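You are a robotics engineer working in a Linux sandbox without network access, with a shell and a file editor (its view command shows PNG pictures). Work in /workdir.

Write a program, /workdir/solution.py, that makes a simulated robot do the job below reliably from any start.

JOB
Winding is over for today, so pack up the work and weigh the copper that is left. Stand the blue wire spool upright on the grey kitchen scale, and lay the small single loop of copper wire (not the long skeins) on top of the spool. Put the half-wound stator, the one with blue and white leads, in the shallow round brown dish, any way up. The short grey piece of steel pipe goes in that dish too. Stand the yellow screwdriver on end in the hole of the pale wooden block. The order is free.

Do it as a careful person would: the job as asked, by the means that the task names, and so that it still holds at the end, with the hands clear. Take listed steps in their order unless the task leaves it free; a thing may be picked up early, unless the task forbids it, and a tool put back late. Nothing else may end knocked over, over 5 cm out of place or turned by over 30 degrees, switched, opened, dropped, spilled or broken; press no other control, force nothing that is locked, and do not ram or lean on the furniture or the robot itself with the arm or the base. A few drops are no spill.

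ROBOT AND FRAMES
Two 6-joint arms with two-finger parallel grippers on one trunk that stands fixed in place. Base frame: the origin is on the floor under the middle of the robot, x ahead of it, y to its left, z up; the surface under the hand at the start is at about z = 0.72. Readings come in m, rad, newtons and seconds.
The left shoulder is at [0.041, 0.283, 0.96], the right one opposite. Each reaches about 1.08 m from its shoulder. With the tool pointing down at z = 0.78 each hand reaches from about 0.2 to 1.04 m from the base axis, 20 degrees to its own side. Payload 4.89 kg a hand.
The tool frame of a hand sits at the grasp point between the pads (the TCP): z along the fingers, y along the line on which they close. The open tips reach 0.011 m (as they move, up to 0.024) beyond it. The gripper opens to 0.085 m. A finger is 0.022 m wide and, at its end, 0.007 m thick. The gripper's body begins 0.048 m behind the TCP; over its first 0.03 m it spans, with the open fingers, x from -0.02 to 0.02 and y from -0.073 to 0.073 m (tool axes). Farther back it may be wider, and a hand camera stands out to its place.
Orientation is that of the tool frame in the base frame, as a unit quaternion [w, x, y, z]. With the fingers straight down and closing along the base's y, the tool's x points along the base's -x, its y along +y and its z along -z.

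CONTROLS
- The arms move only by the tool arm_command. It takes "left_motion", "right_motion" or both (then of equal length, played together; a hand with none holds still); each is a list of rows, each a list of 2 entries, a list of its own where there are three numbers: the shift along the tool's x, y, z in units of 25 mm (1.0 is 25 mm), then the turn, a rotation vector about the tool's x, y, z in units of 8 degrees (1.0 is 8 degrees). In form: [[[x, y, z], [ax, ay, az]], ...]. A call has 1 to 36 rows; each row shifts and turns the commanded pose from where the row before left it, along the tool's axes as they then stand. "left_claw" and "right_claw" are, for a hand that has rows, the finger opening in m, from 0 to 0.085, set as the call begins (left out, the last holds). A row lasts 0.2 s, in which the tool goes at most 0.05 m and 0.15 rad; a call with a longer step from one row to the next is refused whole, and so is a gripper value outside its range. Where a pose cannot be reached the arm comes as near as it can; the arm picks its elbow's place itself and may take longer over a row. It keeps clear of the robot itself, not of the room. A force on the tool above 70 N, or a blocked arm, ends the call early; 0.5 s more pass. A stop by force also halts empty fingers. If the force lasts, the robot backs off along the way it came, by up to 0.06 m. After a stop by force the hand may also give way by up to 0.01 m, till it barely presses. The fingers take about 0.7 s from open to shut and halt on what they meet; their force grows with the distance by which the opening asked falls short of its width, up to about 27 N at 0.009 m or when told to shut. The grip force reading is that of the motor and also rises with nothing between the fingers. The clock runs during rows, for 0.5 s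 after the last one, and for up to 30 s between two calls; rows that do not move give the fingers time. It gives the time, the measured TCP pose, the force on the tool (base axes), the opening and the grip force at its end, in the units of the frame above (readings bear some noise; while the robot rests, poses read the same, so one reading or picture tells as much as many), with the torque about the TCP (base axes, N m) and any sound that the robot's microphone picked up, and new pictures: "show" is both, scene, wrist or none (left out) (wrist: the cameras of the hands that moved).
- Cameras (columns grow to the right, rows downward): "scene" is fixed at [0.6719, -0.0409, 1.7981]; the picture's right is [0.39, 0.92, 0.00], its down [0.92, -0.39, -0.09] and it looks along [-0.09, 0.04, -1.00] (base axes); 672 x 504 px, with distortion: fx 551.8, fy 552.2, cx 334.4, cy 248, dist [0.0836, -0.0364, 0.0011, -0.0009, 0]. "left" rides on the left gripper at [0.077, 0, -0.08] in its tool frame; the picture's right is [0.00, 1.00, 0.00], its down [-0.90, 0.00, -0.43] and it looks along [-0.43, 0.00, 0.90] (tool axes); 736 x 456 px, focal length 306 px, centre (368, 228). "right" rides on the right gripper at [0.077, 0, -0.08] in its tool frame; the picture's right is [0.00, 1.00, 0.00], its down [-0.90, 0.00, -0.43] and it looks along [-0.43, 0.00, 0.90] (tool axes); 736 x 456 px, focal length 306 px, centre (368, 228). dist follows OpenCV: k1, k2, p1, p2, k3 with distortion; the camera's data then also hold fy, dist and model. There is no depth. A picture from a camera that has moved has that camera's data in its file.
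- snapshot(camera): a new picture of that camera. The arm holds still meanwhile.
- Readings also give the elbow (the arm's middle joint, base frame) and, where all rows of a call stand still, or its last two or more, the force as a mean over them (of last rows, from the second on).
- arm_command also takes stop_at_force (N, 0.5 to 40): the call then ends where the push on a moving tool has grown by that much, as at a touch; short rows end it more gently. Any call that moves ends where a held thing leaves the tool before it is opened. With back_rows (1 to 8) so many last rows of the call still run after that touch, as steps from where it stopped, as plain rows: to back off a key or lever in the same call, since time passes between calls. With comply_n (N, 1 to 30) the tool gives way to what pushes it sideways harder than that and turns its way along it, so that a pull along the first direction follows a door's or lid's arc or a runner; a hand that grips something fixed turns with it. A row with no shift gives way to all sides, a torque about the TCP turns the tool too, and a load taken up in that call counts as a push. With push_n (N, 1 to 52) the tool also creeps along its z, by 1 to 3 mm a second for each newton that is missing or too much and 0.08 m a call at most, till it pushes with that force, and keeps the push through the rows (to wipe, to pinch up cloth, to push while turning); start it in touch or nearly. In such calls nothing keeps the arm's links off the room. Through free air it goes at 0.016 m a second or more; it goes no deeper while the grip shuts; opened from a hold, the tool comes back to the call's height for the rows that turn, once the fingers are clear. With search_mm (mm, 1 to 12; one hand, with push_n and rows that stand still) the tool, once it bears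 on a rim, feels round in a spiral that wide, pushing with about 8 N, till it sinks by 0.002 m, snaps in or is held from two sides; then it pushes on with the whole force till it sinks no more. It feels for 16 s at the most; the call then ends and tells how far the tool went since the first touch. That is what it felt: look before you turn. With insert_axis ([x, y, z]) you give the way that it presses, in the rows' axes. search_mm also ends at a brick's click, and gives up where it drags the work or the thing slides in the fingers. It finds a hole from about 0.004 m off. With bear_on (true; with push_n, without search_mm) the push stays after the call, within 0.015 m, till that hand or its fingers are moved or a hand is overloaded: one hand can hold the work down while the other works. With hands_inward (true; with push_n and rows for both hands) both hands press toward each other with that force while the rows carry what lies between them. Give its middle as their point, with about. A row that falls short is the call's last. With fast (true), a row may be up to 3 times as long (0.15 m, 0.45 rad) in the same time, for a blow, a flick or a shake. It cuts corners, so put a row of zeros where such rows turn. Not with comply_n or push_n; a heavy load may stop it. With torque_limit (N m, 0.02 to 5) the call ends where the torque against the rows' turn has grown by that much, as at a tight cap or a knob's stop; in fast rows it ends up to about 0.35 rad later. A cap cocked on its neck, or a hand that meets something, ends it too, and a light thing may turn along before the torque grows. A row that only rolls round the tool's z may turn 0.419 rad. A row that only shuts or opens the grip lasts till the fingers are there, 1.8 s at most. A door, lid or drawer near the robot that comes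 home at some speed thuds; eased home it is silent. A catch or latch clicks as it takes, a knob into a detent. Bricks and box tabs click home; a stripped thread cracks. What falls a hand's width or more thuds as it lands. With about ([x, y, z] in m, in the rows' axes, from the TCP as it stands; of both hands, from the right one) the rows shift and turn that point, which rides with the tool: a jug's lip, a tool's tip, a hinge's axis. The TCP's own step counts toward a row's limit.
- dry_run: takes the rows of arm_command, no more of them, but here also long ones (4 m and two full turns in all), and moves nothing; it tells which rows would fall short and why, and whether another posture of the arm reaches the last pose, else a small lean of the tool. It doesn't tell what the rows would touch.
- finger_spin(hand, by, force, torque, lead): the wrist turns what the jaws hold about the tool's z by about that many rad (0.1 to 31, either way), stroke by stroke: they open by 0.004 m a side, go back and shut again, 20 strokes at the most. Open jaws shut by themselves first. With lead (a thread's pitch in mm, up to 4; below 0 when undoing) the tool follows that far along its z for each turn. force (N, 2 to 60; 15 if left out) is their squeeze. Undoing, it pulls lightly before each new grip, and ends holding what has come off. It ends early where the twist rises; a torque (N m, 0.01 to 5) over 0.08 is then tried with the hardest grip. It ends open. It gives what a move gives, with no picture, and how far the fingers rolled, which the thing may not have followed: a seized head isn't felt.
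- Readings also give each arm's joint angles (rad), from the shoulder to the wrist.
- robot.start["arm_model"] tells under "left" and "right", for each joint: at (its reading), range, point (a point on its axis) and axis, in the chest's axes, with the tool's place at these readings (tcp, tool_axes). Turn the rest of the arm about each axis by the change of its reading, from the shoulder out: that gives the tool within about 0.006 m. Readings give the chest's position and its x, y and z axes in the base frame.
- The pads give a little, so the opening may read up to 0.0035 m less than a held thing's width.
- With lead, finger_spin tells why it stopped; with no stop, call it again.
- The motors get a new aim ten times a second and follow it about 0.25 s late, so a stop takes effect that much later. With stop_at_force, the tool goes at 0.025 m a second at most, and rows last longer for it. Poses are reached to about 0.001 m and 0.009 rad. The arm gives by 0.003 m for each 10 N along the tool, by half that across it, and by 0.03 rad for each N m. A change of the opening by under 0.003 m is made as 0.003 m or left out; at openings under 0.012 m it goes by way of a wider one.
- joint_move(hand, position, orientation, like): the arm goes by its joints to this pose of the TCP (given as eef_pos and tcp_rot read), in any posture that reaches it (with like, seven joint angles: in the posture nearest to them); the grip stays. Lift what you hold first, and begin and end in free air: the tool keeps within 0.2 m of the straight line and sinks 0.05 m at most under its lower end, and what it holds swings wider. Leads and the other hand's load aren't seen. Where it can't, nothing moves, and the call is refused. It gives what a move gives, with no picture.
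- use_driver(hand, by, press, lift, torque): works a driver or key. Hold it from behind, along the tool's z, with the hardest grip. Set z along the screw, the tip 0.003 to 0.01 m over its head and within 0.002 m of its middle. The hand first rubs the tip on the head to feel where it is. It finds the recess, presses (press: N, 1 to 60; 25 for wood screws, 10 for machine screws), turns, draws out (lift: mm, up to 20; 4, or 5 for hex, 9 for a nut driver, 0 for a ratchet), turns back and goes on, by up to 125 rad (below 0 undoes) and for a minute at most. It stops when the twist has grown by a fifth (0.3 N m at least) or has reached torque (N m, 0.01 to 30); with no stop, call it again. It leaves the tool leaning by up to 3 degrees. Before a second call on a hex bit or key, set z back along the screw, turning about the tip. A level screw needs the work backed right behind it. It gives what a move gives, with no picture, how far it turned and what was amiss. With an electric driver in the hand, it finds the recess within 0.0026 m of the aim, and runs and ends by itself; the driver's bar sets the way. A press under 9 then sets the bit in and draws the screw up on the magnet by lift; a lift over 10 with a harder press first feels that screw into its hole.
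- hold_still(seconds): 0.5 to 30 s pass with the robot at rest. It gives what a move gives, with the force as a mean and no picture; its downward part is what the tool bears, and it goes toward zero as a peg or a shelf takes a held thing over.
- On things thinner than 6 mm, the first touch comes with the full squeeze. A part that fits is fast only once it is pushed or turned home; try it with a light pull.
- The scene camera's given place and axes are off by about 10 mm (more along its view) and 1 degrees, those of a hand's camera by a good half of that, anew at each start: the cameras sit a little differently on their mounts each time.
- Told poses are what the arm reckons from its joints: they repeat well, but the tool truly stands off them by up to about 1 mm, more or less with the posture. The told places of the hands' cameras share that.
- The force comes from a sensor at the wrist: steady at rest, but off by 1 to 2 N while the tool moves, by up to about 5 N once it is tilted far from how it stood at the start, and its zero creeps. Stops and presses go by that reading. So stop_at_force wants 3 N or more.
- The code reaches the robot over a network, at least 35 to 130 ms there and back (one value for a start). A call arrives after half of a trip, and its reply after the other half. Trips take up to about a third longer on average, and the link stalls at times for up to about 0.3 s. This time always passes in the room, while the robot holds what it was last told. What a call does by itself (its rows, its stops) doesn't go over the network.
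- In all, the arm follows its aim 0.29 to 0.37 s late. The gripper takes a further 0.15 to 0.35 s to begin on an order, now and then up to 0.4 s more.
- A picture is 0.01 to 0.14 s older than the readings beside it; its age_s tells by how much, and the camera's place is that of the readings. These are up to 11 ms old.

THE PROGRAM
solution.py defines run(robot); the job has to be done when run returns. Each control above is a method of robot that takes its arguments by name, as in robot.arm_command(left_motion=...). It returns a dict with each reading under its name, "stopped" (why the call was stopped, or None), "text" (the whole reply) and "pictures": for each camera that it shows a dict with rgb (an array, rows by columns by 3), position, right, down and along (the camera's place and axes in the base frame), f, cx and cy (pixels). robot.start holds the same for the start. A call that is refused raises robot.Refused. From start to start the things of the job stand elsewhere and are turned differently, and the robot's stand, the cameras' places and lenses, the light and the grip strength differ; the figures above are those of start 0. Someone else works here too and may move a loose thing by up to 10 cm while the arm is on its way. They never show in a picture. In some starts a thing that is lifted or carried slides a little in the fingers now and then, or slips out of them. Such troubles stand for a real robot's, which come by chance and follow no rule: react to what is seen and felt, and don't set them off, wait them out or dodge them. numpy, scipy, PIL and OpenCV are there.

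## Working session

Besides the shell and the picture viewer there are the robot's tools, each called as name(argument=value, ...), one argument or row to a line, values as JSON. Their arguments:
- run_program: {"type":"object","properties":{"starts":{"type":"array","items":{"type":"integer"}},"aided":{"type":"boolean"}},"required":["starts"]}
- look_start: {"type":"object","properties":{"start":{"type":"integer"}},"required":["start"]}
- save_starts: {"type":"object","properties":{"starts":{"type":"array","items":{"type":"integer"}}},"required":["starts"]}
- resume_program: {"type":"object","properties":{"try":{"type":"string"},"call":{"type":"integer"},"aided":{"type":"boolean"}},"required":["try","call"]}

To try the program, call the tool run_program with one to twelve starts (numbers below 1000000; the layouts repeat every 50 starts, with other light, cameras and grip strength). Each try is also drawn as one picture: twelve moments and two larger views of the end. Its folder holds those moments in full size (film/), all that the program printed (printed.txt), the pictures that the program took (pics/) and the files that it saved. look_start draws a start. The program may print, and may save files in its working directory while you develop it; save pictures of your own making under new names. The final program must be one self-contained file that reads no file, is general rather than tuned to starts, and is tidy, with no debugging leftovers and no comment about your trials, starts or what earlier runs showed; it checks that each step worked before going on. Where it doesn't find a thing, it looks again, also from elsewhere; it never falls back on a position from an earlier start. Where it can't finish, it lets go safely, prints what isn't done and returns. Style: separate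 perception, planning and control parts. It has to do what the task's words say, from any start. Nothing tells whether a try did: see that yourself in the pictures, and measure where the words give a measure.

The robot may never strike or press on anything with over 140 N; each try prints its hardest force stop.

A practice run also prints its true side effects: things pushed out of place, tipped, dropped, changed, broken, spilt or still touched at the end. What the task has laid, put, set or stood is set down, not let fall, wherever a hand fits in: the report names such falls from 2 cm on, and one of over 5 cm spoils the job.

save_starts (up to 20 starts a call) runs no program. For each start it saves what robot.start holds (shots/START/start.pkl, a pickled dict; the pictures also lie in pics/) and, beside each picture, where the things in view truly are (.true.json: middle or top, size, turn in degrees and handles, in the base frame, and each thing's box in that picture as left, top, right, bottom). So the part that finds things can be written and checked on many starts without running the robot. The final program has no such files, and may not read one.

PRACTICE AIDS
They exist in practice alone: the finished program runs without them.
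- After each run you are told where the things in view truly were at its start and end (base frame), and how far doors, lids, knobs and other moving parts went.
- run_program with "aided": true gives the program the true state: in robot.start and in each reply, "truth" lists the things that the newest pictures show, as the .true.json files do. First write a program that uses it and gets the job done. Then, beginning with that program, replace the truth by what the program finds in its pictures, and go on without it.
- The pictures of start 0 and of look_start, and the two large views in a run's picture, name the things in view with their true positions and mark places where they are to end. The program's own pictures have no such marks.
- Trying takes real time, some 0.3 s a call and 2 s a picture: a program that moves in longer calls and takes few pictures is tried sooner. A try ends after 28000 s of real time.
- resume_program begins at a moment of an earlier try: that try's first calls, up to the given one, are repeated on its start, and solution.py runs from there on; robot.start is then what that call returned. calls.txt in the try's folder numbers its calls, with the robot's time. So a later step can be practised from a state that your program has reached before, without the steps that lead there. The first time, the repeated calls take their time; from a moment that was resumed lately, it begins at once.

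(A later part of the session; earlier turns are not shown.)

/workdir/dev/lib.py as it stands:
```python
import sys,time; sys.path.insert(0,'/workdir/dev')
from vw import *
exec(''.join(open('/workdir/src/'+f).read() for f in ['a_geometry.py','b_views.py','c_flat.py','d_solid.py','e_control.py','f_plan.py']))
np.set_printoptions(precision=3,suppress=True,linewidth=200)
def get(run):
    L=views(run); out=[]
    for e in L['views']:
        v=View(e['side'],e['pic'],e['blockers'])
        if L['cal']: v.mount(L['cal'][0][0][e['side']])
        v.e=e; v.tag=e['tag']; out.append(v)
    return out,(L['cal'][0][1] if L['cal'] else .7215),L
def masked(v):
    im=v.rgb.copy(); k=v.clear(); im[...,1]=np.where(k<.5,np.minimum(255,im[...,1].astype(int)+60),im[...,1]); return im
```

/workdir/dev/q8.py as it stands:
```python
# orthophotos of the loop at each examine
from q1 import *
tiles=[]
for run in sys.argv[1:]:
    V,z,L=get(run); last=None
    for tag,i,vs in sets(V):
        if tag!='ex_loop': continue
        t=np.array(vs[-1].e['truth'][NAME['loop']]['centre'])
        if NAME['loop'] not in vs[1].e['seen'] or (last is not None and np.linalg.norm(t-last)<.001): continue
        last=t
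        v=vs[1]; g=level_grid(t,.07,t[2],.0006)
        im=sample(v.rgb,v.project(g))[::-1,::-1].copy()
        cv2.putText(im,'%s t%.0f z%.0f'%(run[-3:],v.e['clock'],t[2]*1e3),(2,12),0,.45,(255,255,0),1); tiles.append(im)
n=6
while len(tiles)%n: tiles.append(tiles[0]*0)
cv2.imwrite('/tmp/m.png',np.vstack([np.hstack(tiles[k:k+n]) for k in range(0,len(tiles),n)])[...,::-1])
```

run_program(
  starts=[67,73,150,152,154,157,160,163,166,169,172,175],
  aided=true,
)

```text
start 67: the program ran to its end; ended at 652 s after 280 calls; force stops 0; side effects: none; picture: runs/028_start67/film.png
truly, at the start (base frame, m): pipe drift middle [0.892, -0.119, 0.729], turned -9.0 degrees; ceiling fan cover middle [0.418, -0.031, 0.74], turned 89.0 degrees; blue wire spool middle [0.941, 0.254, 0.766], turned -86.0 degrees; kitchen scale pan top [0.48, 0.218, 0.738], turned 0.0 degrees; small copper coil middle [0.764, 0.066, 0.723]; half-wound stator middle [0.87, 0.032, 0.778], turned -91.0 degrees; taped screwdriver middle [0.756, -0.068, 0.729], turned 21.0 degrees; pale winding stand bore top [0.5, -0.23, 0.744], turned -90.0 degrees; kitchen scale tare button middle [0.535, 0.114, 0.739], slid to -0.0 (shut 0.0, open 0.002); kitchen scale middle [0.48, 0.2, 0.729], turned 0.0 degrees; pale winding stand middle [0.5, -0.23, 0.742], turned -90.0 degrees; stator lead middle [0.881, 0.064, 0.81]; stator lead middle [0.877, 0.037, 0.825]; stator lead middle [0.887, 0.069, 0.808]; woven sack middle [0.807, 0.007, 0.721], its own corners [[0.587, 0.296, 0.721], [0.608, -0.281, 0.722], [1.032, -0.298, 0.721], [1.045, 0.316, 0.721]], 100% lying open; flowered oilcloth middle [0.811, -0.007, 0.72], its own corners [[0.599, 0.286, 0.72], [0.616, -0.307, 0.72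], [1.028, -0.313, 0.72], [1.035, 0.294, 0.72]], 100% lying open
truly, at the end (base frame, m): pipe drift middle [0.892, -0.119, 0.729], turned -9.0 degrees; ceiling fan cover middle [0.418, -0.031, 0.74], turned 89.0 degrees; blue wire spool middle [0.941, 0.254, 0.766], turned -86.0 degrees; kitchen scale pan top [0.48, 0.218, 0.738], turned 0.0 degrees; small copper coil middle [0.768, 0.071, 0.725]; half-wound stator middle [0.87, 0.032, 0.778], turned -91.0 degrees; taped screwdriver middle [0.757, -0.067, 0.729], turned 21.0 degrees; pale winding stand bore top [0.5, -0.23, 0.744], turned -90.0 degrees; pale winding stand middle [0.5, -0.23, 0.742], turned -90.0 degrees; kitchen scale middle [0.48, 0.2, 0.729], turned 0.0 degrees
truly, parts that move: kitchen scale tare button slides from 0 (shut) to 2 (open) mm: -0 at the start, -0 to -0 on the way, -0 at the end; pliers handle turns from 0 (shut) to 32 (open) degrees: -0 at the start, -0 to 0.1 on the way, 0 at the end; stator bearing turns from 0 (shut) to 360 (open) degrees: 0 at the start, 0 to 0 on the way, -0 at the end
table 0.7207

#0 sq33 sk0.3 loop 0.79(2,1) in:0.77 L w31.5 f1.8 lift f1.6 far f1.3 back f1.3 HELD 
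#1 sq24 sk-0.5 loop 0.73(2,1) in:0.71 L w22.7 f5.7 lift f1.5 far f2.1 back f2.0 HELD 
#2 sq24 sk0.3 loop 0.73(-1,2) in:0.69 L w23.1 f1.3 lift f1.1 far f0.6 back f0.7 HELD 
#3 sq15 sk0.0 loop 0.72(0,2) in:0.69 L w13.6 f2.9 lift f1.6 far f1.8 back f1.3 HELD 
#4 sq0 sk0.0 loop 0.57(1,3) in:0.56 L w3.5 f42.6 lift f43.2 far f42.7 back f42.4 HELD 
#5 sq0 sk0.0 loop NONE loop NONE Looking over the bench for the loop.
loop NONE loop NONE loop NONE Looking over the bench for the loop.
loop NONE loop NONE loop NONE FAIL the loop was not found

start 73: the program ran to its end; ended at 550 s after 214 calls; force stops 0; side effects: none; picture: runs/028_start73/film.png
truly, at the start (base frame, m): pipe drift middle [0.792, -0.119, 0.729], turned -9.0 degrees; ceiling fan cover middle [0.324, -0.038, 0.74], turned 92.0 degrees; blue wire spool middle [0.841, 0.254, 0.766], turned -86.0 degrees; kitchen scale pan top [0.38, 0.218, 0.738], turned 0.0 degrees; small copper coil middle [0.664, 0.066, 0.723]; half-wound stator middle [0.77, 0.032, 0.778], turned -91.0 degrees; taped screwdriver middle [0.656, -0.068, 0.729], turned 21.0 degrees; pale winding stand bore top [0.4, -0.23, 0.744], turned -90.0 degrees; stator lead middle [0.781, 0.064, 0.81]; stator lead middle [0.787, 0.069, 0.808]; stator lead middle [0.777, 0.037, 0.825]; kitchen scale tare button middle [0.435, 0.114, 0.739], slid to -0.0 (shut 0.0, open 0.002); pale winding stand middle [0.4, -0.23, 0.742], turned -90.0 degrees; kitchen scale middle [0.38, 0.2, 0.729], turned 0.0 degrees; pliers middle [0.725, -0.136, 0.73], turned 38.0 degrees; pliers handle middle [0.706, -0.121, 0.73], turned to -0.0 degrees (shut 0.0, open 32.0)
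truly, at the end (base frame, m): pipe drift middle [0.793, -0.117, 0.729], turned -11.0 degrees; ceiling fan cover middle [0.324, -0.038, 0.74], turned 92.0 degrees; blue wire spool middle [0.84, 0.254, 0.766], turned -85.0 degrees; kitchen scale pan top [0.38, 0.218, 0.738], turned 0.0 degrees; small copper coil middle [0.741, 0.243, 0.729]; half-wound stator middle [0.77, 0.032, 0.778], turned -91.0 degrees; taped screwdriver middle [0.675, -0.052, 0.729], turned 17.0 degrees; pale winding stand bore top [0.4, -0.23, 0.744], turned -90.0 degrees; pale winding stand middle [0.4, -0.23, 0.742], turned -90.0 degrees; kitchen scale middle [0.38, 0.2, 0.729], turned 0.0 degrees; long screwdriver middle [0.72, -0.675, 0.73], turned -90.0 degrees; fully wound stator middle [0.6, -0.82, 0.808], turned -90.0 degrees
truly, parts that move: kitchen scale tare button slides from 0 (shut) to 2 (open) mm: -0 at the start, -0 to -0 on the way, -0 at the end; pliers handle turns from 0 (shut) to 32 (open) degrees: -0 at the start, -0 to -0 on the way, 0 at the end; stator bearing turns from 0 (shut) to 360 (open) degrees: 0 at the start, 0 to 0 on the way, -0 at the end; vice screw turns from 0 (shut) to 5040 (open) degrees: 0.1 at the start, 0.1 to 0.1 on the way, 0.1 at the end
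table 0.7213

#0 sq33 sk0.3 loop 0.80(1,1) in:0.76 L w29.6 f1.3 lift f1.6 far f1.1 back f1.3 HELD 
#1 sq24 sk0.3 loop 0.76(3,3) in:0.75 L w22.6 f2.2 lift f1.5 far f1.4 back f0.9 HELD 
#2 sq24 sk-0.5 loop 0.74(-0,4) in:0.73 L w23.8 f3.5 lift f1.1 far f1.2 back f1.2 HELD 
#3 sq15 sk0.0 loop 0.74(0,3) in:0.69 L w15.2 f3.2 lift f0.8 far f0.7 back f0.8 HELD 
#4 sq0 sk0.0 loop 0.64(-2,0) in:0.61 L w3.9 f19.9 lift f19.9 far f19.9 back f20.0 HELD 
#5 sq0 sk0.0 loop 0.70(0,2) in:0.70 L w5.9 f6.7 lift f19.6 far f20.2 in:0.52 dz1 spool 0.74(-0,-1) red13 DONE? False

start 150: the program ran to its end; ended at 580 s after 247 calls; force stops 0; side effects: none; picture: runs/028_start150/film.png
truly, at the start (base frame, m): pipe drift middle [0.842, -0.119, 0.729], turned -9.0 degrees; ceiling fan cover middle [0.297, -0.033, 0.74], turned 2.0 degrees; blue wire spool middle [0.891, 0.254, 0.766], turned -86.0 degrees; kitchen scale pan top [0.43, 0.218, 0.738], turned 0.0 degrees; small copper coil middle [0.714, 0.066, 0.723]; half-wound stator middle [0.82, 0.032, 0.778], turned -91.0 degrees; taped screwdriver middle [0.706, -0.068, 0.729], turned 21.0 degrees; pale winding stand bore top [0.45, -0.23, 0.744], turned -90.0 degrees; pale winding stand middle [0.45, -0.23, 0.742], turned -90.0 degrees; kitchen scale tare button middle [0.485, 0.114, 0.739], slid to -0.0 (shut 0.0, open 0.002); kitchen scale middle [0.43, 0.2, 0.729], turned 0.0 degrees; pliers handle middle [0.756, -0.121, 0.73], turned to -0.0 degrees (shut 0.0, open 32.0); pliers middle [0.775, -0.136, 0.73], turned 38.0 degrees; stator lead middle [0.827, 0.037, 0.825]; stator lead middle [0.831, 0.064, 0.81]; stator lead middle [0.837, 0.069, 0.808]
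truly, at the end (base frame, m): pipe drift middle [0.842, -0.119, 0.729], turned -9.0 degrees; ceiling fan cover middle [0.297, -0.033, 0.74], turned 2.0 degrees; blue wire spool middle [0.891, 0.254, 0.766], turned -86.0 degrees; kitchen scale pan top [0.43, 0.218, 0.738], turned 0.0 degrees; small copper coil middle [0.708, 0.057, 0.725]; half-wound stator middle [0.82, 0.032, 0.778], turned -91.0 degrees; taped screwdriver middle [0.707, -0.066, 0.729], turned 21.0 degrees; pale winding stand bore top [0.45, -0.23, 0.744], turned -90.0 degrees; pale winding stand middle [0.45, -0.23, 0.742], turned -90.0 degrees; kitchen scale middle [0.43, 0.2, 0.729], turned 0.0 degrees; long screwdriver middle [0.77, -0.675, 0.73], turned -90.0 degrees
truly, parts that move: kitchen scale tare button slides from 0 (shut) to 2 (open) mm: -0 at the start, -0 to -0 on the way, -0 at the end; pliers handle turns from 0 (shut) to 32 (open) degrees: -0 at the start, -0 to 0.1 on the way, 0 at the end; stator bearing turns from 0 (shut) to 360 (open) degrees: 0 at the start, 0 to 0 on the way, -0 at the end
table 0.7216

#0 sq33 sk0.3 loop 0.79(1,2) in:0.76 L w31.6 f1.8 lift f1.5 far f1.0 back f1.3 HELD 
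#1 sq24 sk0.3 loop 0.75(2,1) in:0.73 L w23.5 f2.7 lift f1.9 far f1.7 back f1.8 HELD 
#2 sq24 sk-0.5 loop 0.77(5,5) in:0.76 L w24.3 f0.1 lift f0.7 far f0.7 back f1.1 HELD 
#3 sq15 sk0.0 loop 0.78(4,3) in:0.76 L w14.0 f4.5 lift f1.2 far f1.4 back f1.2 HELD 
#4 sq0 sk0.0 loop NONE loop NONE Looking over the bench for the loop.
loop NONE loop NONE loop NONE Looking over the bench for the loop.
loop NONE loop NONE loop NONE FAIL the loop was not found

start 152: the program ran to its end; ended at 576 s after 219 calls; force stops 0; side effects: none; picture: runs/028_start152/film.png
truly, at the start (base frame, m): pipe drift middle [0.892, -0.069, 0.729], turned -9.0 degrees; ceiling fan cover middle [0.443, -0.002, 0.74], turned -87.0 degrees; blue wire spool middle [0.941, 0.304, 0.766], turned -86.0 degrees; kitchen scale pan top [0.48, 0.268, 0.738], turned 0.0 degrees; small copper coil middle [0.764, 0.116, 0.723]; half-wound stator middle [0.87, 0.082, 0.778], turned -91.0 degrees; taped screwdriver middle [0.756, -0.018, 0.729], turned 21.0 degrees; pale winding stand bore top [0.5, -0.18, 0.744], turned -90.0 degrees; stator lead middle [0.881, 0.114, 0.81]; kitchen scale tare button middle [0.535, 0.164, 0.739], slid to -0.0 (shut 0.0, open 0.002); stator lead middle [0.887, 0.119, 0.808]; stator lead middle [0.877, 0.087, 0.825]; pale winding stand middle [0.5, -0.18, 0.742], turned -90.0 degrees; kitchen scale middle [0.48, 0.25, 0.729], turned 0.0 degrees; pliers middle [0.825, -0.086, 0.73], turned 38.0 degrees; thin copper skein middle [0.885, -0.174, 0.728]
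truly, at the end (base frame, m): pipe drift middle [0.892, -0.069, 0.729], turned -9.0 degrees; ceiling fan cover middle [0.443, -0.002, 0.74], turned -87.0 degrees; blue wire spool middle [0.941, 0.304, 0.766], turned -86.0 degrees; kitchen scale pan top [0.48, 0.268, 0.738], turned 0.0 degrees; small copper coil middle [0.946, 0.3, 0.814]; half-wound stator middle [0.87, 0.082, 0.778], turned -91.0 degrees; taped screwdriver middle [0.758, -0.016, 0.729], turned 21.0 degrees; pale winding stand bore top [0.5, -0.18, 0.744], turned -90.0 degrees; kitchen scale middle [0.48, 0.25, 0.729], turned 0.0 degrees; pale winding stand middle [0.5, -0.18, 0.742], turned -90.0 degrees; kitchen scale tare button middle [0.535, 0.164, 0.739], slid to -0.0 (shut 0.0, open 0.002); paint brush middle [0.565, -0.77, 0.728], turned -84.0 degrees
truly, parts that move: kitchen scale tare button slides from 0 (shut) to 2 (open) mm: -0 at the start, -0 to -0 on the way, -0 at the end; pliers handle turns from 0 (shut) to 32 (open) degrees: -0 at the start, -0 to -0 on the way, -0 at the end; stator bearing turns from 0 (shut) to 360 (open) degrees: 0 at the start, 0 to 0 on the way, -0 at the end; vice screw turns from 0 (shut) to 5040 (open) degrees: 0.1 at the start, 0.1 to 0.1 on the way, 0.1 at the end
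table 0.7219

#0 sq33 sk0.3 loop 0.79(1,0) in:0.79 L w33.5 f1.4 lift f1.3 FAIL it slipped out of the fingers 
#1 sq24 sk-0.5 loop 0.82(0,-2) loop 0.82(0,-2) in:0.82 L w24.8 f2.9 lift f0.9 far f1.7 back f1.2 HELD 
#2 sq24 sk0.3 loop 0.77(4,-0) in:0.77 L w24.0 f1.3 lift f1.4 far f1.1 back f1.0 HELD 
#3 sq15 sk0.0 loop 0.69(1,4) in:0.70 L w15.7 f3.1 lift f1.8 far f2.0 back f2.0 HELD 
#4 sq0 sk0.0 loop 0.75(4,-3) in:0.75 L w6.7 f5.5 lift f5.7 far f5.7 back f5.8 HELD 
#5 sq0 sk0.0 loop 0.58(-2,-1) in:0.57 L w3.2 f45.2 lift f44.3 far f45.2 in:0.55 dz-0 spool 0.62(-1,1) red1364 DONE? True

start 154: the program ran to its end; ended at 511 s after 212 calls; force stops 0; side effects: none; picture: runs/028_start154/film.png
truly, at the start (base frame, m): pipe drift middle [0.842, -0.069, 0.729], turned -9.0 degrees; ceiling fan cover middle [0.4, 0.03, 0.74], turned -90.0 degrees; blue wire spool middle [0.723, 0.298, 0.766], turned -42.0 degrees; kitchen scale pan top [0.43, 0.268, 0.738], turned 0.0 degrees; small copper coil middle [0.714, 0.116, 0.723]; half-wound stator middle [0.82, 0.082, 0.778], turned -91.0 degrees; taped screwdriver middle [0.706, -0.018, 0.729], turned 21.0 degrees; pale winding stand bore top [0.45, -0.18, 0.744], turned -90.0 degrees; stator lead middle [0.831, 0.114, 0.81]; stator lead middle [0.837, 0.119, 0.808]; stator lead middle [0.827, 0.087, 0.825]; pale winding stand middle [0.45, -0.18, 0.742], turned -90.0 degrees; stator bearing middle [0.908, 0.184, 0.773], turned to 0.0 degrees (shut 0.0, open 360.0); pliers middle [0.775, -0.086, 0.73], turned 38.0 degrees; pliers handle middle [0.756, -0.071, 0.73], turned to -0.0 degrees (shut 0.0, open 32.0); kitchen scale middle [0.43, 0.25, 0.729], turned 0.0 degrees
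truly, at the end (base frame, m): pipe drift middle [0.842, -0.069, 0.729], turned -9.0 degrees; ceiling fan cover middle [0.4, 0.03, 0.74], turned -90.0 degrees; blue wire spool middle [0.723, 0.298, 0.766], turned -42.0 degrees; kitchen scale pan top [0.43, 0.268, 0.738], turned 0.0 degrees; small copper coil middle [0.728, 0.293, 0.813]; half-wound stator middle [0.82, 0.082, 0.778], turned -91.0 degrees; taped screwdriver middle [0.706, -0.017, 0.729], turned 21.0 degrees; pale winding stand bore top [0.45, -0.18, 0.744], turned -90.0 degrees; kitchen scale middle [0.43, 0.25, 0.729], turned 0.0 degrees; pale winding stand middle [0.45, -0.18, 0.742], turned -90.0 degrees; kitchen scale tare button middle [0.485, 0.164, 0.739], slid to -0.0 (shut 0.0, open 0.002); paint brush middle [0.515, -0.77, 0.728], turned -84.0 degrees; long screwdriver middle [0.77, -0.625, 0.73], turned -90.0 degrees; fully wound stator middle [0.65, -0.77, 0.808], turned -90.0 degrees
truly, parts that move: stator bearing turns from 0 (shut) to 360 (open) degrees: 0 at the start, 0 to 0 on the way, -0 at the end; pliers handle turns from 0 (shut) to 32 (open) degrees: -0 at the start, -0 to 0.1 on the way, 0 at the end; kitchen scale tare button slides from 0 (shut) to 2 (open) mm: -0 at the start, -0 to -0 on the way, -0 at the end
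table 0.7212

#0 sq33 sk0.3 loop 0.80(1,0) in:0.79 L w30.7 f2.3 lift f1.5 far f1.4 back f1.5 HELD 
#1 sq24 sk-0.5 loop 0.77(-0,1) in:0.75 L w23.2 f4.6 lift f1.6 far f1.8 back f1.3 HELD 
#2 sq24 sk0.3 loop 0.75(-3,3) in:0.74 L w24.1 f1.3 FAIL it slipped out of the fingers 
#3 sq15 sk0.0 loop 0.62(1,1) in:0.59 L w12.5 f3.6 lift f1.6 far f2.1 back f1.5 HELD 
#4 sq0 sk0.0 loop 0.58(7,6) in:0.58 L w5.2 f6.9 lift f5.9 far f5.8 back f6.0 HELD 
#5 sq0 sk0.0 loop 0.57(-4,6) in:0.55 L w3.5 f44.2 lift f44.9 far f45.4 in:0.56 dz3 spool 0.63(-0,0) red1194 DONE? True

start 157: the program ran to its end; ended at 532 s after 214 calls; force stops 0; side effects: none; picture: runs/028_start157/film.png
truly, at the start (base frame, m): pipe drift middle [0.892, -0.169, 0.729], turned -9.0 degrees; ceiling fan cover middle [0.446, -0.093, 0.74], turned 99.0 degrees; blue wire spool middle [0.784, 0.171, 0.765], turned -1.0 degrees; kitchen scale pan top [0.48, 0.168, 0.738], turned 0.0 degrees; small copper coil middle [0.764, 0.016, 0.723]; half-wound stator middle [0.87, -0.018, 0.778], turned -91.0 degrees; taped screwdriver middle [0.756, -0.118, 0.729], turned 21.0 degrees; pale winding stand bore top [0.5, -0.28, 0.744], turned -90.0 degrees; pale winding stand middle [0.5, -0.28, 0.742], turned -90.0 degrees; pliers middle [0.825, -0.186, 0.73], turned 38.0 degrees; thin copper skein middle [0.885, -0.274, 0.728]; pliers handle middle [0.806, -0.171, 0.73], turned to -0.0 degrees (shut 0.0, open 32.0); thick copper skein middle [0.884, -0.256, 0.724]; thick copper skein middle [0.902, -0.281, 0.725]; kitchen scale middle [0.48, 0.15, 0.729], turned 0.0 degrees; pin punch middle [0.892, -0.244, 0.725], turned -105.0 degrees
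truly, at the end (base frame, m): pipe drift middle [0.892, -0.169, 0.729], turned -9.0 degrees; ceiling fan cover middle [0.446, -0.093, 0.74], turned 99.0 degrees; blue wire spool middle [0.784, 0.171, 0.766], turned 0.0 degrees; kitchen scale pan top [0.48, 0.168, 0.738], turned 0.0 degrees; small copper coil middle [0.781, 0.161, 0.813]; half-wound stator middle [0.87, -0.018, 0.778], turned -91.0 degrees; taped screwdriver middle [0.756, -0.118, 0.729], turned 22.0 degrees; pale winding stand bore top [0.5, -0.28, 0.744], turned -90.0 degrees; pale winding stand middle [0.5, -0.28, 0.742], turned -90.0 degrees; kitchen scale middle [0.48, 0.15, 0.729], turned 0.0 degrees
truly, parts that move: pliers handle turns from 0 (shut) to 32 (open) degrees: -0 at the start, -0 to -0 on the way, -0 at the end; kitchen scale tare button slides from 0 (shut) to 2 (open) mm: -0 at the start, -0 to -0 on the way, -0 at the end; stator bearing turns from 0 (shut) to 360 (open) degrees: -0 at the start, -0 to -0 on the way, -0 at the end
table 0.7218

#0 sq33 sk0.3 loop 0.79(2,1) in:0.76 L w31.7 f2.0 lift f0.8 far f1.7 back f1.4 HELD 
#1 sq24 sk0.3 loop 0.77(3,1) in:0.75 L w23.1 f1.5 lift f1.6 far f2.1 back f1.9 HELD 
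#2 sq24 sk-0.5 loop 0.80(4,2) in:0.79 L w23.9 f4.9 lift f1.4 far f1.9 back f1.4 HELD 
#3 sq15 sk0.0 loop 0.72(1,3) in:0.69 L w13.5 f2.4 lift f2.0 far f1.8 back f1.8 HELD 
#4 sq0 sk0.0 loop 0.55(7,7) in:0.55 L w3.6 f37.5 lift f38.2 far f38.3 back f37.4 HELD 
#5 sq0 sk0.0 loop 0.64(2,7) in:0.64 L w6.0 f8.6 lift f6.6 far f6.8 in:0.55 dz2 spool 0.62(-0,-0) red1219 DONE? True

start 160: the program ran to its end; ended at 787 s after 339 calls; force stops 0; side effects: none; picture: runs/028_start160/film.png
truly, at the start (base frame, m): pipe drift middle [0.892, -0.169, 0.729], turned -9.0 degrees; ceiling fan cover middle [0.406, -0.092, 0.74], turned 98.0 degrees; blue wire spool middle [0.941, 0.204, 0.766], turned -86.0 degrees; kitchen scale pan top [0.48, 0.168, 0.738], turned 0.0 degrees; small copper coil middle [0.764, 0.016, 0.723]; half-wound stator middle [0.87, -0.018, 0.778], turned -91.0 degrees; taped screwdriver middle [0.756, -0.118, 0.729], turned 21.0 degrees; pale winding stand bore top [0.5, -0.28, 0.744], turned -90.0 degrees; kitchen scale tare button middle [0.535, 0.064, 0.739], slid to -0.0 (shut 0.0, open 0.002); kitchen scale middle [0.48, 0.15, 0.729], turned 0.0 degrees; pliers handle middle [0.806, -0.171, 0.73], turned to -0.0 degrees (shut 0.0, open 32.0); pale winding stand middle [0.5, -0.28, 0.742], turned -90.0 degrees; pliers middle [0.825, -0.186, 0.73], turned 38.0 degrees; thin copper skein middle [0.885, -0.274, 0.728]; thick copper skein middle [0.884, -0.256, 0.724]; stator lead middle [0.877, -0.013, 0.825]
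truly, at the end (base frame, m): pipe drift middle [0.892, -0.169, 0.729], turned -9.0 degrees; ceiling fan cover middle [0.406, -0.092, 0.74], turned 98.0 degrees; blue wire spool middle [0.941, 0.204, 0.766], turned -86.0 degrees; kitchen scale pan top [0.48, 0.168, 0.738], turned 0.0 degrees; small copper coil middle [0.761, 0.022, 0.725]; half-wound stator middle [0.87, -0.018, 0.778], turned -91.0 degrees; taped screwdriver middle [0.756, -0.118, 0.729], turned 21.0 degrees; pale winding stand bore top [0.5, -0.28, 0.744], turned -90.0 degrees; pale winding stand middle [0.5, -0.28, 0.742], turned -90.0 degrees; kitchen scale middle [0.48, 0.15, 0.729], turned 0.0 degrees
truly, parts that move: kitchen scale tare button slides from 0 (shut) to 2 (open) mm: -0 at the start, -0 to -0 on the way, -0 at the end; pliers handle turns from 0 (shut) to 32 (open) degrees: -0 at the start, -0 to -0 on the way, 0 at the end; stator bearing turns from 0 (shut) to 360 (open) degrees: 0 at the start, 0 to 0 on the way, -0 at the end
table 0.7217

#0 sq33 sk0.3 loop 0.75(3,1) in:0.76 L w32.3 f2.3 lift f0.9 far f1.2 back f1.4 HELD 
#1 sq24 sk-0.5 loop 0.70(3,2) in:0.70 L w24.0 f5.1 lift f0.8 far f0.5 back f1.6 HELD 
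#2 sq24 sk0.3 loop NONE loop NONE Looking over the bench for the loop.
loop NONE loop NONE loop 0.55(20,3) loop 0.55(3,1) in:0.53 L w23.7 f1.6 FAIL it slipped out of the fingers 
#3 sq15 sk0.0 loop 0.66(3,-1) in:0.69 L w14.7 f2.8 lift f2.2 far f1.9 back f2.1 HELD 
#4 sq0 sk0.0 loop 0.54(4,2) in:0.51 L w7.2 f5.3 lift f40.8 far f40.3 back f40.4 HELD 
#5 sq0 sk0.0 loop NONE loop NONE Looking over the bench for the loop.
loop NONE loop NONE loop NONE Looking over the bench for the loop.
loop NONE loop NONE loop NONE FAIL the loop was not found

start 163: the program ran to its end; ended at 543 s after 214 calls; force stops 0; side effects: none; picture: runs/028_start163/film.png
truly, at the start (base frame, m): pipe drift middle [0.842, -0.069, 0.729], turned -9.0 degrees; ceiling fan cover middle [0.314, -0.003, 0.74], turned 87.0 degrees; blue wire spool middle [0.891, 0.304, 0.766], turned -86.0 degrees; kitchen scale pan top [0.43, 0.268, 0.738], turned 0.0 degrees; small copper coil middle [0.714, 0.116, 0.723]; half-wound stator middle [0.82, 0.082, 0.778], turned -91.0 degrees; taped screwdriver middle [0.706, -0.018, 0.729], turned 21.0 degrees; pale winding stand bore top [0.45, -0.18, 0.744], turned -90.0 degrees; pale winding stand middle [0.45, -0.18, 0.742], turned -90.0 degrees; pliers handle middle [0.756, -0.071, 0.73], turned to -0.0 degrees (shut 0.0, open 32.0); pliers middle [0.775, -0.086, 0.73], turned 38.0 degrees; stator lead middle [0.831, 0.114, 0.81]; stator lead middle [0.837, 0.119, 0.808]; stator lead middle [0.827, 0.087, 0.825]; thin copper skein middle [0.835, -0.174, 0.728]; thick copper skein middle [0.834, -0.156, 0.724]
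truly, at the end (base frame, m): pipe drift middle [0.842, -0.069, 0.729], turned -9.0 degrees; ceiling fan cover middle [0.314, -0.003, 0.74], turned 87.0 degrees; blue wire spool middle [0.891, 0.304, 0.766], turned -86.0 degrees; kitchen scale pan top [0.43, 0.268, 0.738], turned 0.0 degrees; small copper coil middle [0.89, 0.302, 0.814]; half-wound stator middle [0.82, 0.082, 0.778], turned -91.0 degrees; taped screwdriver middle [0.706, -0.018, 0.729], turned 21.0 degrees; pale winding stand bore top [0.45, -0.18, 0.744], turned -90.0 degrees; kitchen scale middle [0.43, 0.25, 0.729], turned 0.0 degrees; pale winding stand middle [0.45, -0.18, 0.742], turned -90.0 degrees; kitchen scale tare button middle [0.485, 0.164, 0.739], slid to -0.0 (shut 0.0, open 0.002); paint brush middle [0.515, -0.77, 0.728], turned -84.0 degrees; long screwdriver middle [0.77, -0.625, 0.73], turned -90.0 degrees; fully wound stator middle [0.65, -0.77, 0.808], turned -90.0 degrees
truly, parts that move: pliers handle turns from 0 (shut) to 32 (open) degrees: -0 at the start, -0 to -0 on the way, -0 at the end; kitchen scale tare button slides from 0 (shut) to 2 (open) mm: -0 at the start, -0 to -0 on the way, -0 at the end; stator bearing turns from 0 (shut) to 360 (open) degrees: 0 at the start, 0 to 0 on the way, -0 at the end; vice screw turns from 0 (shut) to 5040 (open) degrees: 0.1 at the start, 0.1 to 0.1 on the way, 0.1 at the end
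table 0.7217

#0 sq33 sk0.3 loop 0.78(1,0) in:0.76 L w33.7 f1.5 lift f1.0 far f1.0 back f1.8 HELD 
#1 sq24 sk0.3 loop 0.73(3,-2) in:0.70 L w23.7 f1.7 lift f2.2 far f1.6 back f1.8 HELD 
#2 sq24 sk-0.5 loop 0.66(-0,4) in:0.66 L w24.8 f3.9 lift f1.4 far f1.2 back f1.2 HELD 
#3 sq15 sk0.0 loop 0.74(1,3) in:0.76 L w15.2 f2.3 lift f0.8 far f0.9 back f0.9 HELD 
#4 sq0 sk0.0 loop 0.65(4,2) in:0.69 L w8.1 f6.8 lift f3.2 far f35.1 back f34.8 HELD 
#5 sq0 sk0.0 loop 0.62(4,7) in:0.64 L w3.7 f38.9 lift f39.1 far f38.7 in:0.56 dz2 spool 0.58(-1,1) red1289 DONE? True

start 166: the program ran to its end; ended at 295 s after 127 calls; force stops 0; side effects: none; picture: runs/028_start166/film.png
truly, at the start (base frame, m): pipe drift middle [0.842, -0.119, 0.729], turned -9.0 degrees; ceiling fan cover middle [0.4, -0.02, 0.74], turned -90.0 degrees; blue wire spool middle [0.718, 0.192, 0.765], turned -80.0 degrees; kitchen scale pan top [0.43, 0.218, 0.738], turned 0.0 degrees; small copper coil middle [0.714, 0.066, 0.723]; half-wound stator middle [0.82, 0.032, 0.778], turned -91.0 degrees; taped screwdriver middle [0.706, -0.068, 0.729], turned 21.0 degrees; pale winding stand bore top [0.45, -0.23, 0.744], turned -90.0 degrees; kitchen scale tare button middle [0.485, 0.114, 0.739], slid to -0.0 (shut 0.0, open 0.002); kitchen scale middle [0.43, 0.2, 0.729], turned 0.0 degrees; stator lead middle [0.831, 0.064, 0.81]; stator lead middle [0.837, 0.069, 0.808]; stator lead middle [0.827, 0.037, 0.825]; thin copper skein middle [0.835, -0.224, 0.728]; thick copper skein middle [0.852, -0.231, 0.725]; thick copper skein middle [0.834, -0.206, 0.724]
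truly, at the end (base frame, m): pipe drift middle [0.842, -0.119, 0.729], turned -9.0 degrees; ceiling fan cover middle [0.4, -0.02, 0.74], turned -90.0 degrees; blue wire spool middle [0.719, 0.195, 0.766], turned -80.0 degrees; kitchen scale pan top [0.43, 0.218, 0.738], turned 0.0 degrees; small copper coil middle [0.714, 0.066, 0.723]; half-wound stator middle [0.82, 0.032, 0.778], turned -91.0 degrees; taped screwdriver middle [0.706, -0.068, 0.729], turned 21.0 degrees; pale winding stand bore top [0.45, -0.23, 0.744], turned -90.0 degrees; pale winding stand middle [0.45, -0.23, 0.742], turned -90.0 degrees; kitchen scale middle [0.43, 0.2, 0.729], turned 0.0 degrees; long screwdriver middle [0.77, -0.675, 0.73], turned -90.0 degrees
truly, parts that move: kitchen scale tare button slides from 0 (shut) to 2 (open) mm: -0 at the start, -0 to -0 on the way, -0 at the end; pliers handle turns from 0 (shut) to 32 (open) degrees: -0 at the start, -0 to -0 on the way, -0 at the end; stator bearing turns from 0 (shut) to 360 (open) degrees: 0 at the start, 0 to 0 on the way, 0 at the end
table 0.7210

#0 sq33 sk0.3 loop 0.79(1,2) in:0.76 FAIL something was in the way 
#1 sq24 sk0.3 loop 0.78(1,2) in:0.78 FAIL something was in the way 
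#2 sq24 sk-0.5 loop 0.78(1,2) in:0.79 FAIL something was in the way 
#3 sq15 sk0.0 loop 0.78(1,2) in:0.76 FAIL something was in the way 
#4 sq0 sk0.0 loop 0.78(2,1) in:0.77 FAIL something was in the way 
#5 sq0 sk0.0 loop 0.79(1,2) in:0.78 FAIL something was in the way

start 169: the program ran to its end; ended at 446 s after 188 calls; force stops 0; side effects: none; picture: runs/028_start169/film.png
truly, at the start (base frame, m): pipe drift middle [0.842, -0.119, 0.729], turned -9.0 degrees; ceiling fan cover middle [0.307, -0.045, 0.74], turned 8.0 degrees; blue wire spool middle [0.742, 0.223, 0.765], turned 167.0 degrees; kitchen scale pan top [0.43, 0.218, 0.738], turned 0.0 degrees; small copper coil middle [0.714, 0.066, 0.723]; half-wound stator middle [0.82, 0.032, 0.778], turned -91.0 degrees; taped screwdriver middle [0.706, -0.068, 0.729], turned 21.0 degrees; pale winding stand bore top [0.45, -0.23, 0.744], turned -90.0 degrees; pale winding stand middle [0.45, -0.23, 0.742], turned -90.0 degrees; kitchen scale tare button middle [0.485, 0.114, 0.739], slid to -0.0 (shut 0.0, open 0.002); kitchen scale middle [0.43, 0.2, 0.729], turned 0.0 degrees; pliers handle middle [0.756, -0.121, 0.73], turned to -0.0 degrees (shut 0.0, open 32.0); pliers middle [0.775, -0.136, 0.73], turned 38.0 degrees; stator lead middle [0.831, 0.064, 0.81]; stator lead middle [0.827, 0.037, 0.825]; stator lead middle [0.837, 0.069, 0.808]
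truly, at the end (base frame, m): pipe drift middle [0.842, -0.119, 0.729], turned -9.0 degrees; ceiling fan cover middle [0.307, -0.045, 0.74], turned 8.0 degrees; blue wire spool middle [0.742, 0.223, 0.765], turned 167.0 degrees; kitchen scale pan top [0.43, 0.218, 0.738], turned 0.0 degrees; small copper coil middle [0.716, 0.063, 0.725]; half-wound stator middle [0.82, 0.032, 0.778], turned -91.0 degrees; taped screwdriver middle [0.706, -0.068, 0.729], turned 21.0 degrees; pale winding stand bore top [0.45, -0.23, 0.744], turned -90.0 degrees; pale winding stand middle [0.45, -0.23, 0.742], turned -90.0 degrees; kitchen scale middle [0.43, 0.2, 0.729], turned 0.0 degrees; long screwdriver middle [0.77, -0.675, 0.73], turned -90.0 degrees
truly, parts that move: kitchen scale tare button slides from 0 (shut) to 2 (open) mm: -0 at the start, -0 to -0 on the way, -0 at the end; pliers handle turns from 0 (shut) to 32 (open) degrees: -0 at the start, -0 to -0 on the way, 0 at the end; stator bearing turns from 0 (shut) to 360 (open) degrees: 0 at the start, 0 to 0 on the way, -0 at the end
table 0.7212

#0 sq33 sk0.3 loop 0.77(0,-0) in:0.76 L w30.9 f2.4 lift f1.2 far f1.4 back f1.1 HELD 
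#1 sq24 sk0.3 loop 0.75(2,-1) in:0.75 L w22.8 f1.8 lift f1.9 far f1.8 back f1.5 HELD 
#2 sq24 sk-0.5 loop NONE loop NONE Looking over the bench for the loop.
loop NONE loop NONE loop NONE Looking over the bench for the loop.
loop NONE loop NONE loop NONE FAIL the loop was not found

start 172: the program ran to its end; ended at 280 s after 140 calls; force stops 0; side effects: none; picture: runs/028_start172/film.png
truly, at the start (base frame, m): pipe drift middle [0.842, -0.119, 0.729], turned -9.0 degrees; ceiling fan cover middle [0.4, -0.02, 0.74], turned -90.0 degrees; blue wire spool middle [0.74, 0.194, 0.765], turned 14.0 degrees; kitchen scale pan top [0.43, 0.218, 0.738], turned 0.0 degrees; small copper coil middle [0.714, 0.066, 0.723]; half-wound stator middle [0.82, 0.032, 0.778], turned -91.0 degrees; taped screwdriver middle [0.706, -0.068, 0.729], turned 21.0 degrees; pale winding stand bore top [0.45, -0.23, 0.744], turned -90.0 degrees; pale winding stand middle [0.45, -0.23, 0.742], turned -90.0 degrees; kitchen scale middle [0.43, 0.2, 0.729], turned 0.0 degrees; kitchen scale tare button middle [0.485, 0.114, 0.739], slid to -0.0 (shut 0.0, open 0.002); pliers handle middle [0.756, -0.121, 0.73], turned to -0.0 degrees (shut 0.0, open 32.0); pliers middle [0.775, -0.136, 0.73], turned 38.0 degrees; thin copper skein middle [0.835, -0.224, 0.728]; thick copper skein middle [0.834, -0.206, 0.724]; pin punch middle [0.842, -0.194, 0.725], turned -105.0 degrees
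truly, at the end (base frame, m): pipe drift middle [0.842, -0.119, 0.729], turned -9.0 degrees; ceiling fan cover middle [0.4, -0.02, 0.74], turned -90.0 degrees; blue wire spool middle [0.74, 0.195, 0.765], turned 14.0 degrees; kitchen scale pan top [0.43, 0.218, 0.738], turned 0.0 degrees; small copper coil middle [0.714, 0.067, 0.723]; half-wound stator middle [0.82, 0.032, 0.778], turned -91.0 degrees; taped screwdriver middle [0.706, -0.068, 0.729], turned 21.0 degrees; pale winding stand bore top [0.45, -0.23, 0.744], turned -90.0 degrees; pale winding stand middle [0.45, -0.23, 0.742], turned -90.0 degrees; kitchen scale middle [0.43, 0.2, 0.729], turned 0.0 degrees; long screwdriver middle [0.77, -0.675, 0.73], turned -90.0 degrees
truly, parts that move: kitchen scale tare button slides from 0 (shut) to 2 (open) mm: -0 at the start, -0 to -0 on the way, -0 at the end; pliers handle turns from 0 (shut) to 32 (open) degrees: -0 at the start, -0 to -0 on the way, -0 at the end; stator bearing turns from 0 (shut) to 360 (open) degrees: 0 at the start, 0 to 0 on the way, 0 at the end
table 0.7215

#0 sq33 sk0.3 loop 0.80(1,2) in:0.77 L w33.2 f0.1 FAIL it slipped out of the fingers 
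#1 sq24 sk-0.5 loop 0.81(3,2) in:0.78 FAIL something was in the way 
#2 sq24 sk0.3 loop 0.81(2,2) in:0.78 FAIL something was in the way 
#3 sq15 sk0.0 loop 0.81(2,2) in:0.78 FAIL something was in the way 
#4 sq0 sk0.0 loop 0.80(2,1) in:0.79 FAIL something was in the way 
#5 sq0 sk0.0 loop 0.80(1,2) in:0.77 FAIL something was in the way

start 175: the program ran to its end; ended at 656 s after 280 calls; force stops 0; side effects: none; picture: runs/028_start175/film.png
truly, at the start (base frame, m): pipe drift middle [0.842, -0.169, 0.729], turned -9.0 degrees; ceiling fan cover middle [0.4, -0.07, 0.74], turned -90.0 degrees; blue wire spool middle [0.755, 0.176, 0.765], turned -90.0 degrees; kitchen scale pan top [0.43, 0.168, 0.738], turned 0.0 degrees; small copper coil middle [0.714, 0.016, 0.723]; half-wound stator middle [0.82, -0.018, 0.778], turned -91.0 degrees; taped screwdriver middle [0.706, -0.118, 0.729], turned 21.0 degrees; pale winding stand bore top [0.45, -0.28, 0.744], turned -90.0 degrees; pale winding stand middle [0.45, -0.28, 0.742], turned -90.0 degrees; stator lead middle [0.831, 0.014, 0.81]; stator lead middle [0.827, -0.013, 0.825]; stator lead middle [0.837, 0.019, 0.808]; pliers handle middle [0.756, -0.171, 0.73], turned to -0.0 degrees (shut 0.0, open 32.0); pliers middle [0.775, -0.186, 0.73], turned 38.0 degrees; kitchen scale tare button middle [0.485, 0.064, 0.739], slid to -0.0 (shut 0.0, open 0.002); kitchen scale middle [0.43, 0.15, 0.729], turned 0.0 degrees
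truly, at the end (base frame, m): pipe drift middle [0.842, -0.169, 0.729], turned -9.0 degrees; ceiling fan cover middle [0.4, -0.07, 0.74], turned -90.0 degrees; blue wire spool middle [0.755, 0.176, 0.765], turned -90.0 degrees; kitchen scale pan top [0.43, 0.168, 0.738], turned 0.0 degrees; small copper coil middle [0.706, 0.016, 0.726]; half-wound stator middle [0.82, -0.018, 0.778], turned -91.0 degrees; taped screwdriver middle [0.706, -0.118, 0.729], turned 21.0 degrees; pale winding stand bore top [0.45, -0.28, 0.744], turned -90.0 degrees; pale winding stand middle [0.45, -0.28, 0.742], turned -90.0 degrees; kitchen scale middle [0.43, 0.15, 0.729], turned 0.0 degrees; tape drawer middle [0.41, -0.494, 0.586], slid to 0.0 (shut 0.0, open 0.32)
truly, parts that move: pliers handle turns from 0 (shut) to 32 (open) degrees: -0 at the start, -0 to -0 on the way, -0 at the end; kitchen scale tare button slides from 0 (shut) to 2 (open) mm: -0 at the start, -0 to -0 on the way, -0 at the end; tape drawer slides from 0 (shut) to 320 (open) mm: 0 at the start, 0 to 0 on the way, 0 at the end; stator bearing turns from 0 (shut) to 360 (open) degrees: 0 at the start, 0 to 0 on the way, -0 at the end; tool drawer slides from 0 (shut) to 320 (open) mm: 0 at the start, 0 to 0 on the way, 0 at the end
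table 0.7227

#0 sq33 sk0.3 loop 0.77(1,0) in:0.75 L w33.9 f1.5 lift f1.6 far f1.3 back f1.6 HELD 
#1 sq24 sk0.3 loop 0.77(1,-0) in:0.75 L w23.5 f1.9 lift f0.7 far f0.7 back f0.5 HELD 
#2 sq24 sk-0.5 loop 0.73(0,2) in:0.70 L w24.9 f3.4 lift f0.9 far f1.0 back f1.6 HELD 
#3 sq15 sk0.0 loop 0.79(3,1) in:0.78 L w15.7 f2.9 lift f1.7 far f1.3 back f1.4 HELD 
#4 sq0 sk0.0 loop 0.72(2,1) in:0.67 L w7.3 f5.4 lift f25.0 far f25.1 back f25.0 HELD 
#5 sq0 sk0.0 loop NONE loop NONE Looking over the bench for the loop.
loop NONE loop NONE loop NONE Looking over the bench for the loop.
loop NONE loop NONE loop NONE FAIL the loop was not found
```

```bash
cd /workdir/dev
timeout 550 python3 q8.py 028_start67 028_start150 028_start160 028_start169 028_start175 028_start73; cat q1.py q11.py q12.py q14.py
```

```text
# re-runs a flat finder on logged view sets; prints true score / best false score
import sys,glob,os; sys.path.insert(0,'dev')
from lib import *
NAME={'spool':'blue wire spool','scale':'kitchen scale','dish':'ceiling fan cover','block':'pale winding stand','loop':'small copper coil','pipe':'pipe drift','screwdriver':'taped screwdriver','stator':'half-wound stator'}
def sets(V):
    i=0
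    while i<len(V):
        t=V[i].tag
        if t=='survey': n=12 if i+11<len(V) and all(v.tag=='survey' for v in V[i:i+12]) else 6
        elif t.startswith('ex_'): n=3
        else: n=1
        yield t,i,V[i:i+n]; i+=n
def sup(tr,p,z):
    d=tr.get('ceiling fan cover')
    return z+0.007 if d and np.linalg.norm(np.array(d['centre'][:2])-p[:2])<0.09 else z
if __name__=='__main__':
  name=sys.argv[1]
  for run in sys.argv[2:]:
    V,z,L=get(run); cnt={}; out=[]
    for tag,i,vs in sets(V):
        cnt[tag]=cnt.get(tag,0)+1
        if tag not in('survey','ex_'+name,'st_'+name,'ex_screwdriver','ex_loop','ex_stator') or cnt[tag]>(6 if tag.endswith(name) else 2 if tag=='survey' else 1): continue
        tr=vs[-1].e['truth']; t=np.array(tr[NAME[name]]['centre'])
        c,half,n=(WORK_CENTRE,WORK_HALF,8) if tag=='survey' else (vs[len(vs)//2].on_plane(vs[0].centre-[0,75],z),0.125,4)
        S=[q for q in find_shape(SHAPES[name],vs,c,half,z if tag=='survey' else sup(tr,c,z),n) if np.hypot(*q.point[:2])<1.04]
        T=[q for q in S if level_distance(q.point,t)<0.012]; F=[q for q in S if level_distance(q.point,t)>0.022]
        inside=np.abs(t-c)[:2].max()<half
        out.append('%s:%s/%s'%(tag[:6],'%.2f(%.0f)'%(T[0].score,level_distance(T[0].point,t)*1e3) if T else 'MISS' if inside else '-','%.2f'%F[0].score+('@%.2f,%.2f'%tuple(F[0].point[:2]) if F[0].score>.47 else '') if F else '-'))
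    print(run[9:],' '.join(out).replace('0.','.'),flush=True)
# collect loop samples: (label, views, true centre, table)
from q1 import *
import pickle
S=[]
for run in sys.argv[1:]:
    V,z,L=get(run); last=None; onspool=False
    for tag,i,vs in sets(V):
        if tag not in('ex_loop','survey','ex_spool'): continue
        tr=vs[-1].e['truth']
        if NAME['loop'] not in tr: continue
        t=np.array(tr[NAME['loop']]['centre'])
        if tag=='ex_spool' and (t[2]<.8 or onspool): continue
        onspool|=tag=='ex_spool'
        key=(tag,tuple(t.round(3)),tuple(vs[1].position.round(2)))
        if key==last: continue
        last=key
        S.append(dict(run=run,tag=tag,clock=vs[0].e['clock'],t=t,z=z,views=[(v.side,v.e['pic'],v.blockers,L['cal'][0][0][v.side]) for v in vs],truth={k:np.array(x['centre']) for k,x in tr.items() if 'centre' in x}))
pickle.dump(S,open('/tmp/loops.pkl','wb')); print(len(S))
from q1 import *
import pickle
def samples():
    S=pickle.load(open('/tmp/loops.pkl','rb'))
    for s in S:
        vs=[]
        for side,pic,bl,cal in s['views']:
            v=View(side,pic,bl); v.mount(cal); vs.append(v)
        s['views']=vs; s['name']='%s/%s/%.0f'%(s['run'][-3:],s['tag'][:6],s['clock'])
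        s['aim']=vs[1].on_plane(vs[0].centre-[0,75],s['t'][2])
    return S
def wire(rgb):
    log=np.log(rgb.astype(np.float32)+8)
    k=cv2.getStructuringElement(cv2.MORPH_ELLIPSE,(13,13))
    red=log[...,0]-(log[...,1]+log[...,2])/2
    dark=cv2.medianBlur(np.clip(log[...,1]*40,0,255).astype(np.uint8),25).astype(np.float32)/40-log[...,1]
    rg=log[...,0]-log[...,1]
    return dark,rg
if __name__=='__main__':
    tiles=[]; seen=set()
    for s in samples():
        if s['tag']!='ex_loop' or level_distance(s['aim'],s['t'])>.1 or (s['run'],tuple(s['t'].round(2))) in seen: continue
        if not(s['t'][2]>.7235 or s['run'][-3:] in('123','127')): continue
        seen.add((s['run'],tuple(s['t'].round(2))))
        g=level_grid(s['t'],.075,s['t'][2],.001); v=s['views'][1]
        im=sample(v.rgb,v.project(g)); d,rg=wire(im)
        c=picture_cues(im,['copper','reddish'])
        u=lambda a:np.repeat((np.clip(a,0,1)*255).astype(np.uint8)[...,None],3,2)
        im=im.copy(); cv2.putText(im,s['name'],(2,12),0,.35,(255,255,0),1)
        tiles.append(np.hstack([im,u(d),u(rg),u(c['copper']),u(np.clip(d/.5,0,1)*c['reddish'])]))
    n=2
    while len(tiles)%n: tiles.append(tiles[0]*0)
    cv2.imwrite('/tmp/m.png',np.vstack([np.hstack(tiles[k:k+n]) for k in range(0,len(tiles),n)])[...,::-1])
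from q12 import *
S=samples()[int(sys.argv[1])::2]; T=[];F=[];E=[]
for s in S:
    sup_=s['z']+(.106 if s['t'][2]>.8 and s['tag']!='survey' else 0)
    c,half,n=(WORK_CENTRE,WORK_HALF,4) if s['tag']=='survey' else (s['aim'],.125,3)
    R=find('loop',s['views'],c,half,sup_,n)
    t=[q for q in R if level_distance(q.point,s['t'])<.018]; f=[q for q in R if level_distance(q.point,s['t'])>.03]
    if np.abs(s['t']-c)[:2].max()<half and not(s['tag']=='survey' and s['t'][2]>.8):
        T.append((round(t[0].score,2) if t else 0,s['name']))
        if t and s['t'][2]<.7235 and s['tag']=='ex_loop': E.append([*((t[0].point-s['t'])[:2]*1e3),wrap(t[0].yaw)])
    if f: F.append((round(f[0].score,2),s['name']))
print('T',sorted(T)[:8],np.median([t[0] for t in T])); print('F',sorted(F)[-4:]); print('tight err',np.mean(E,0),np.std(E,0),np.abs(E).max(0))
```

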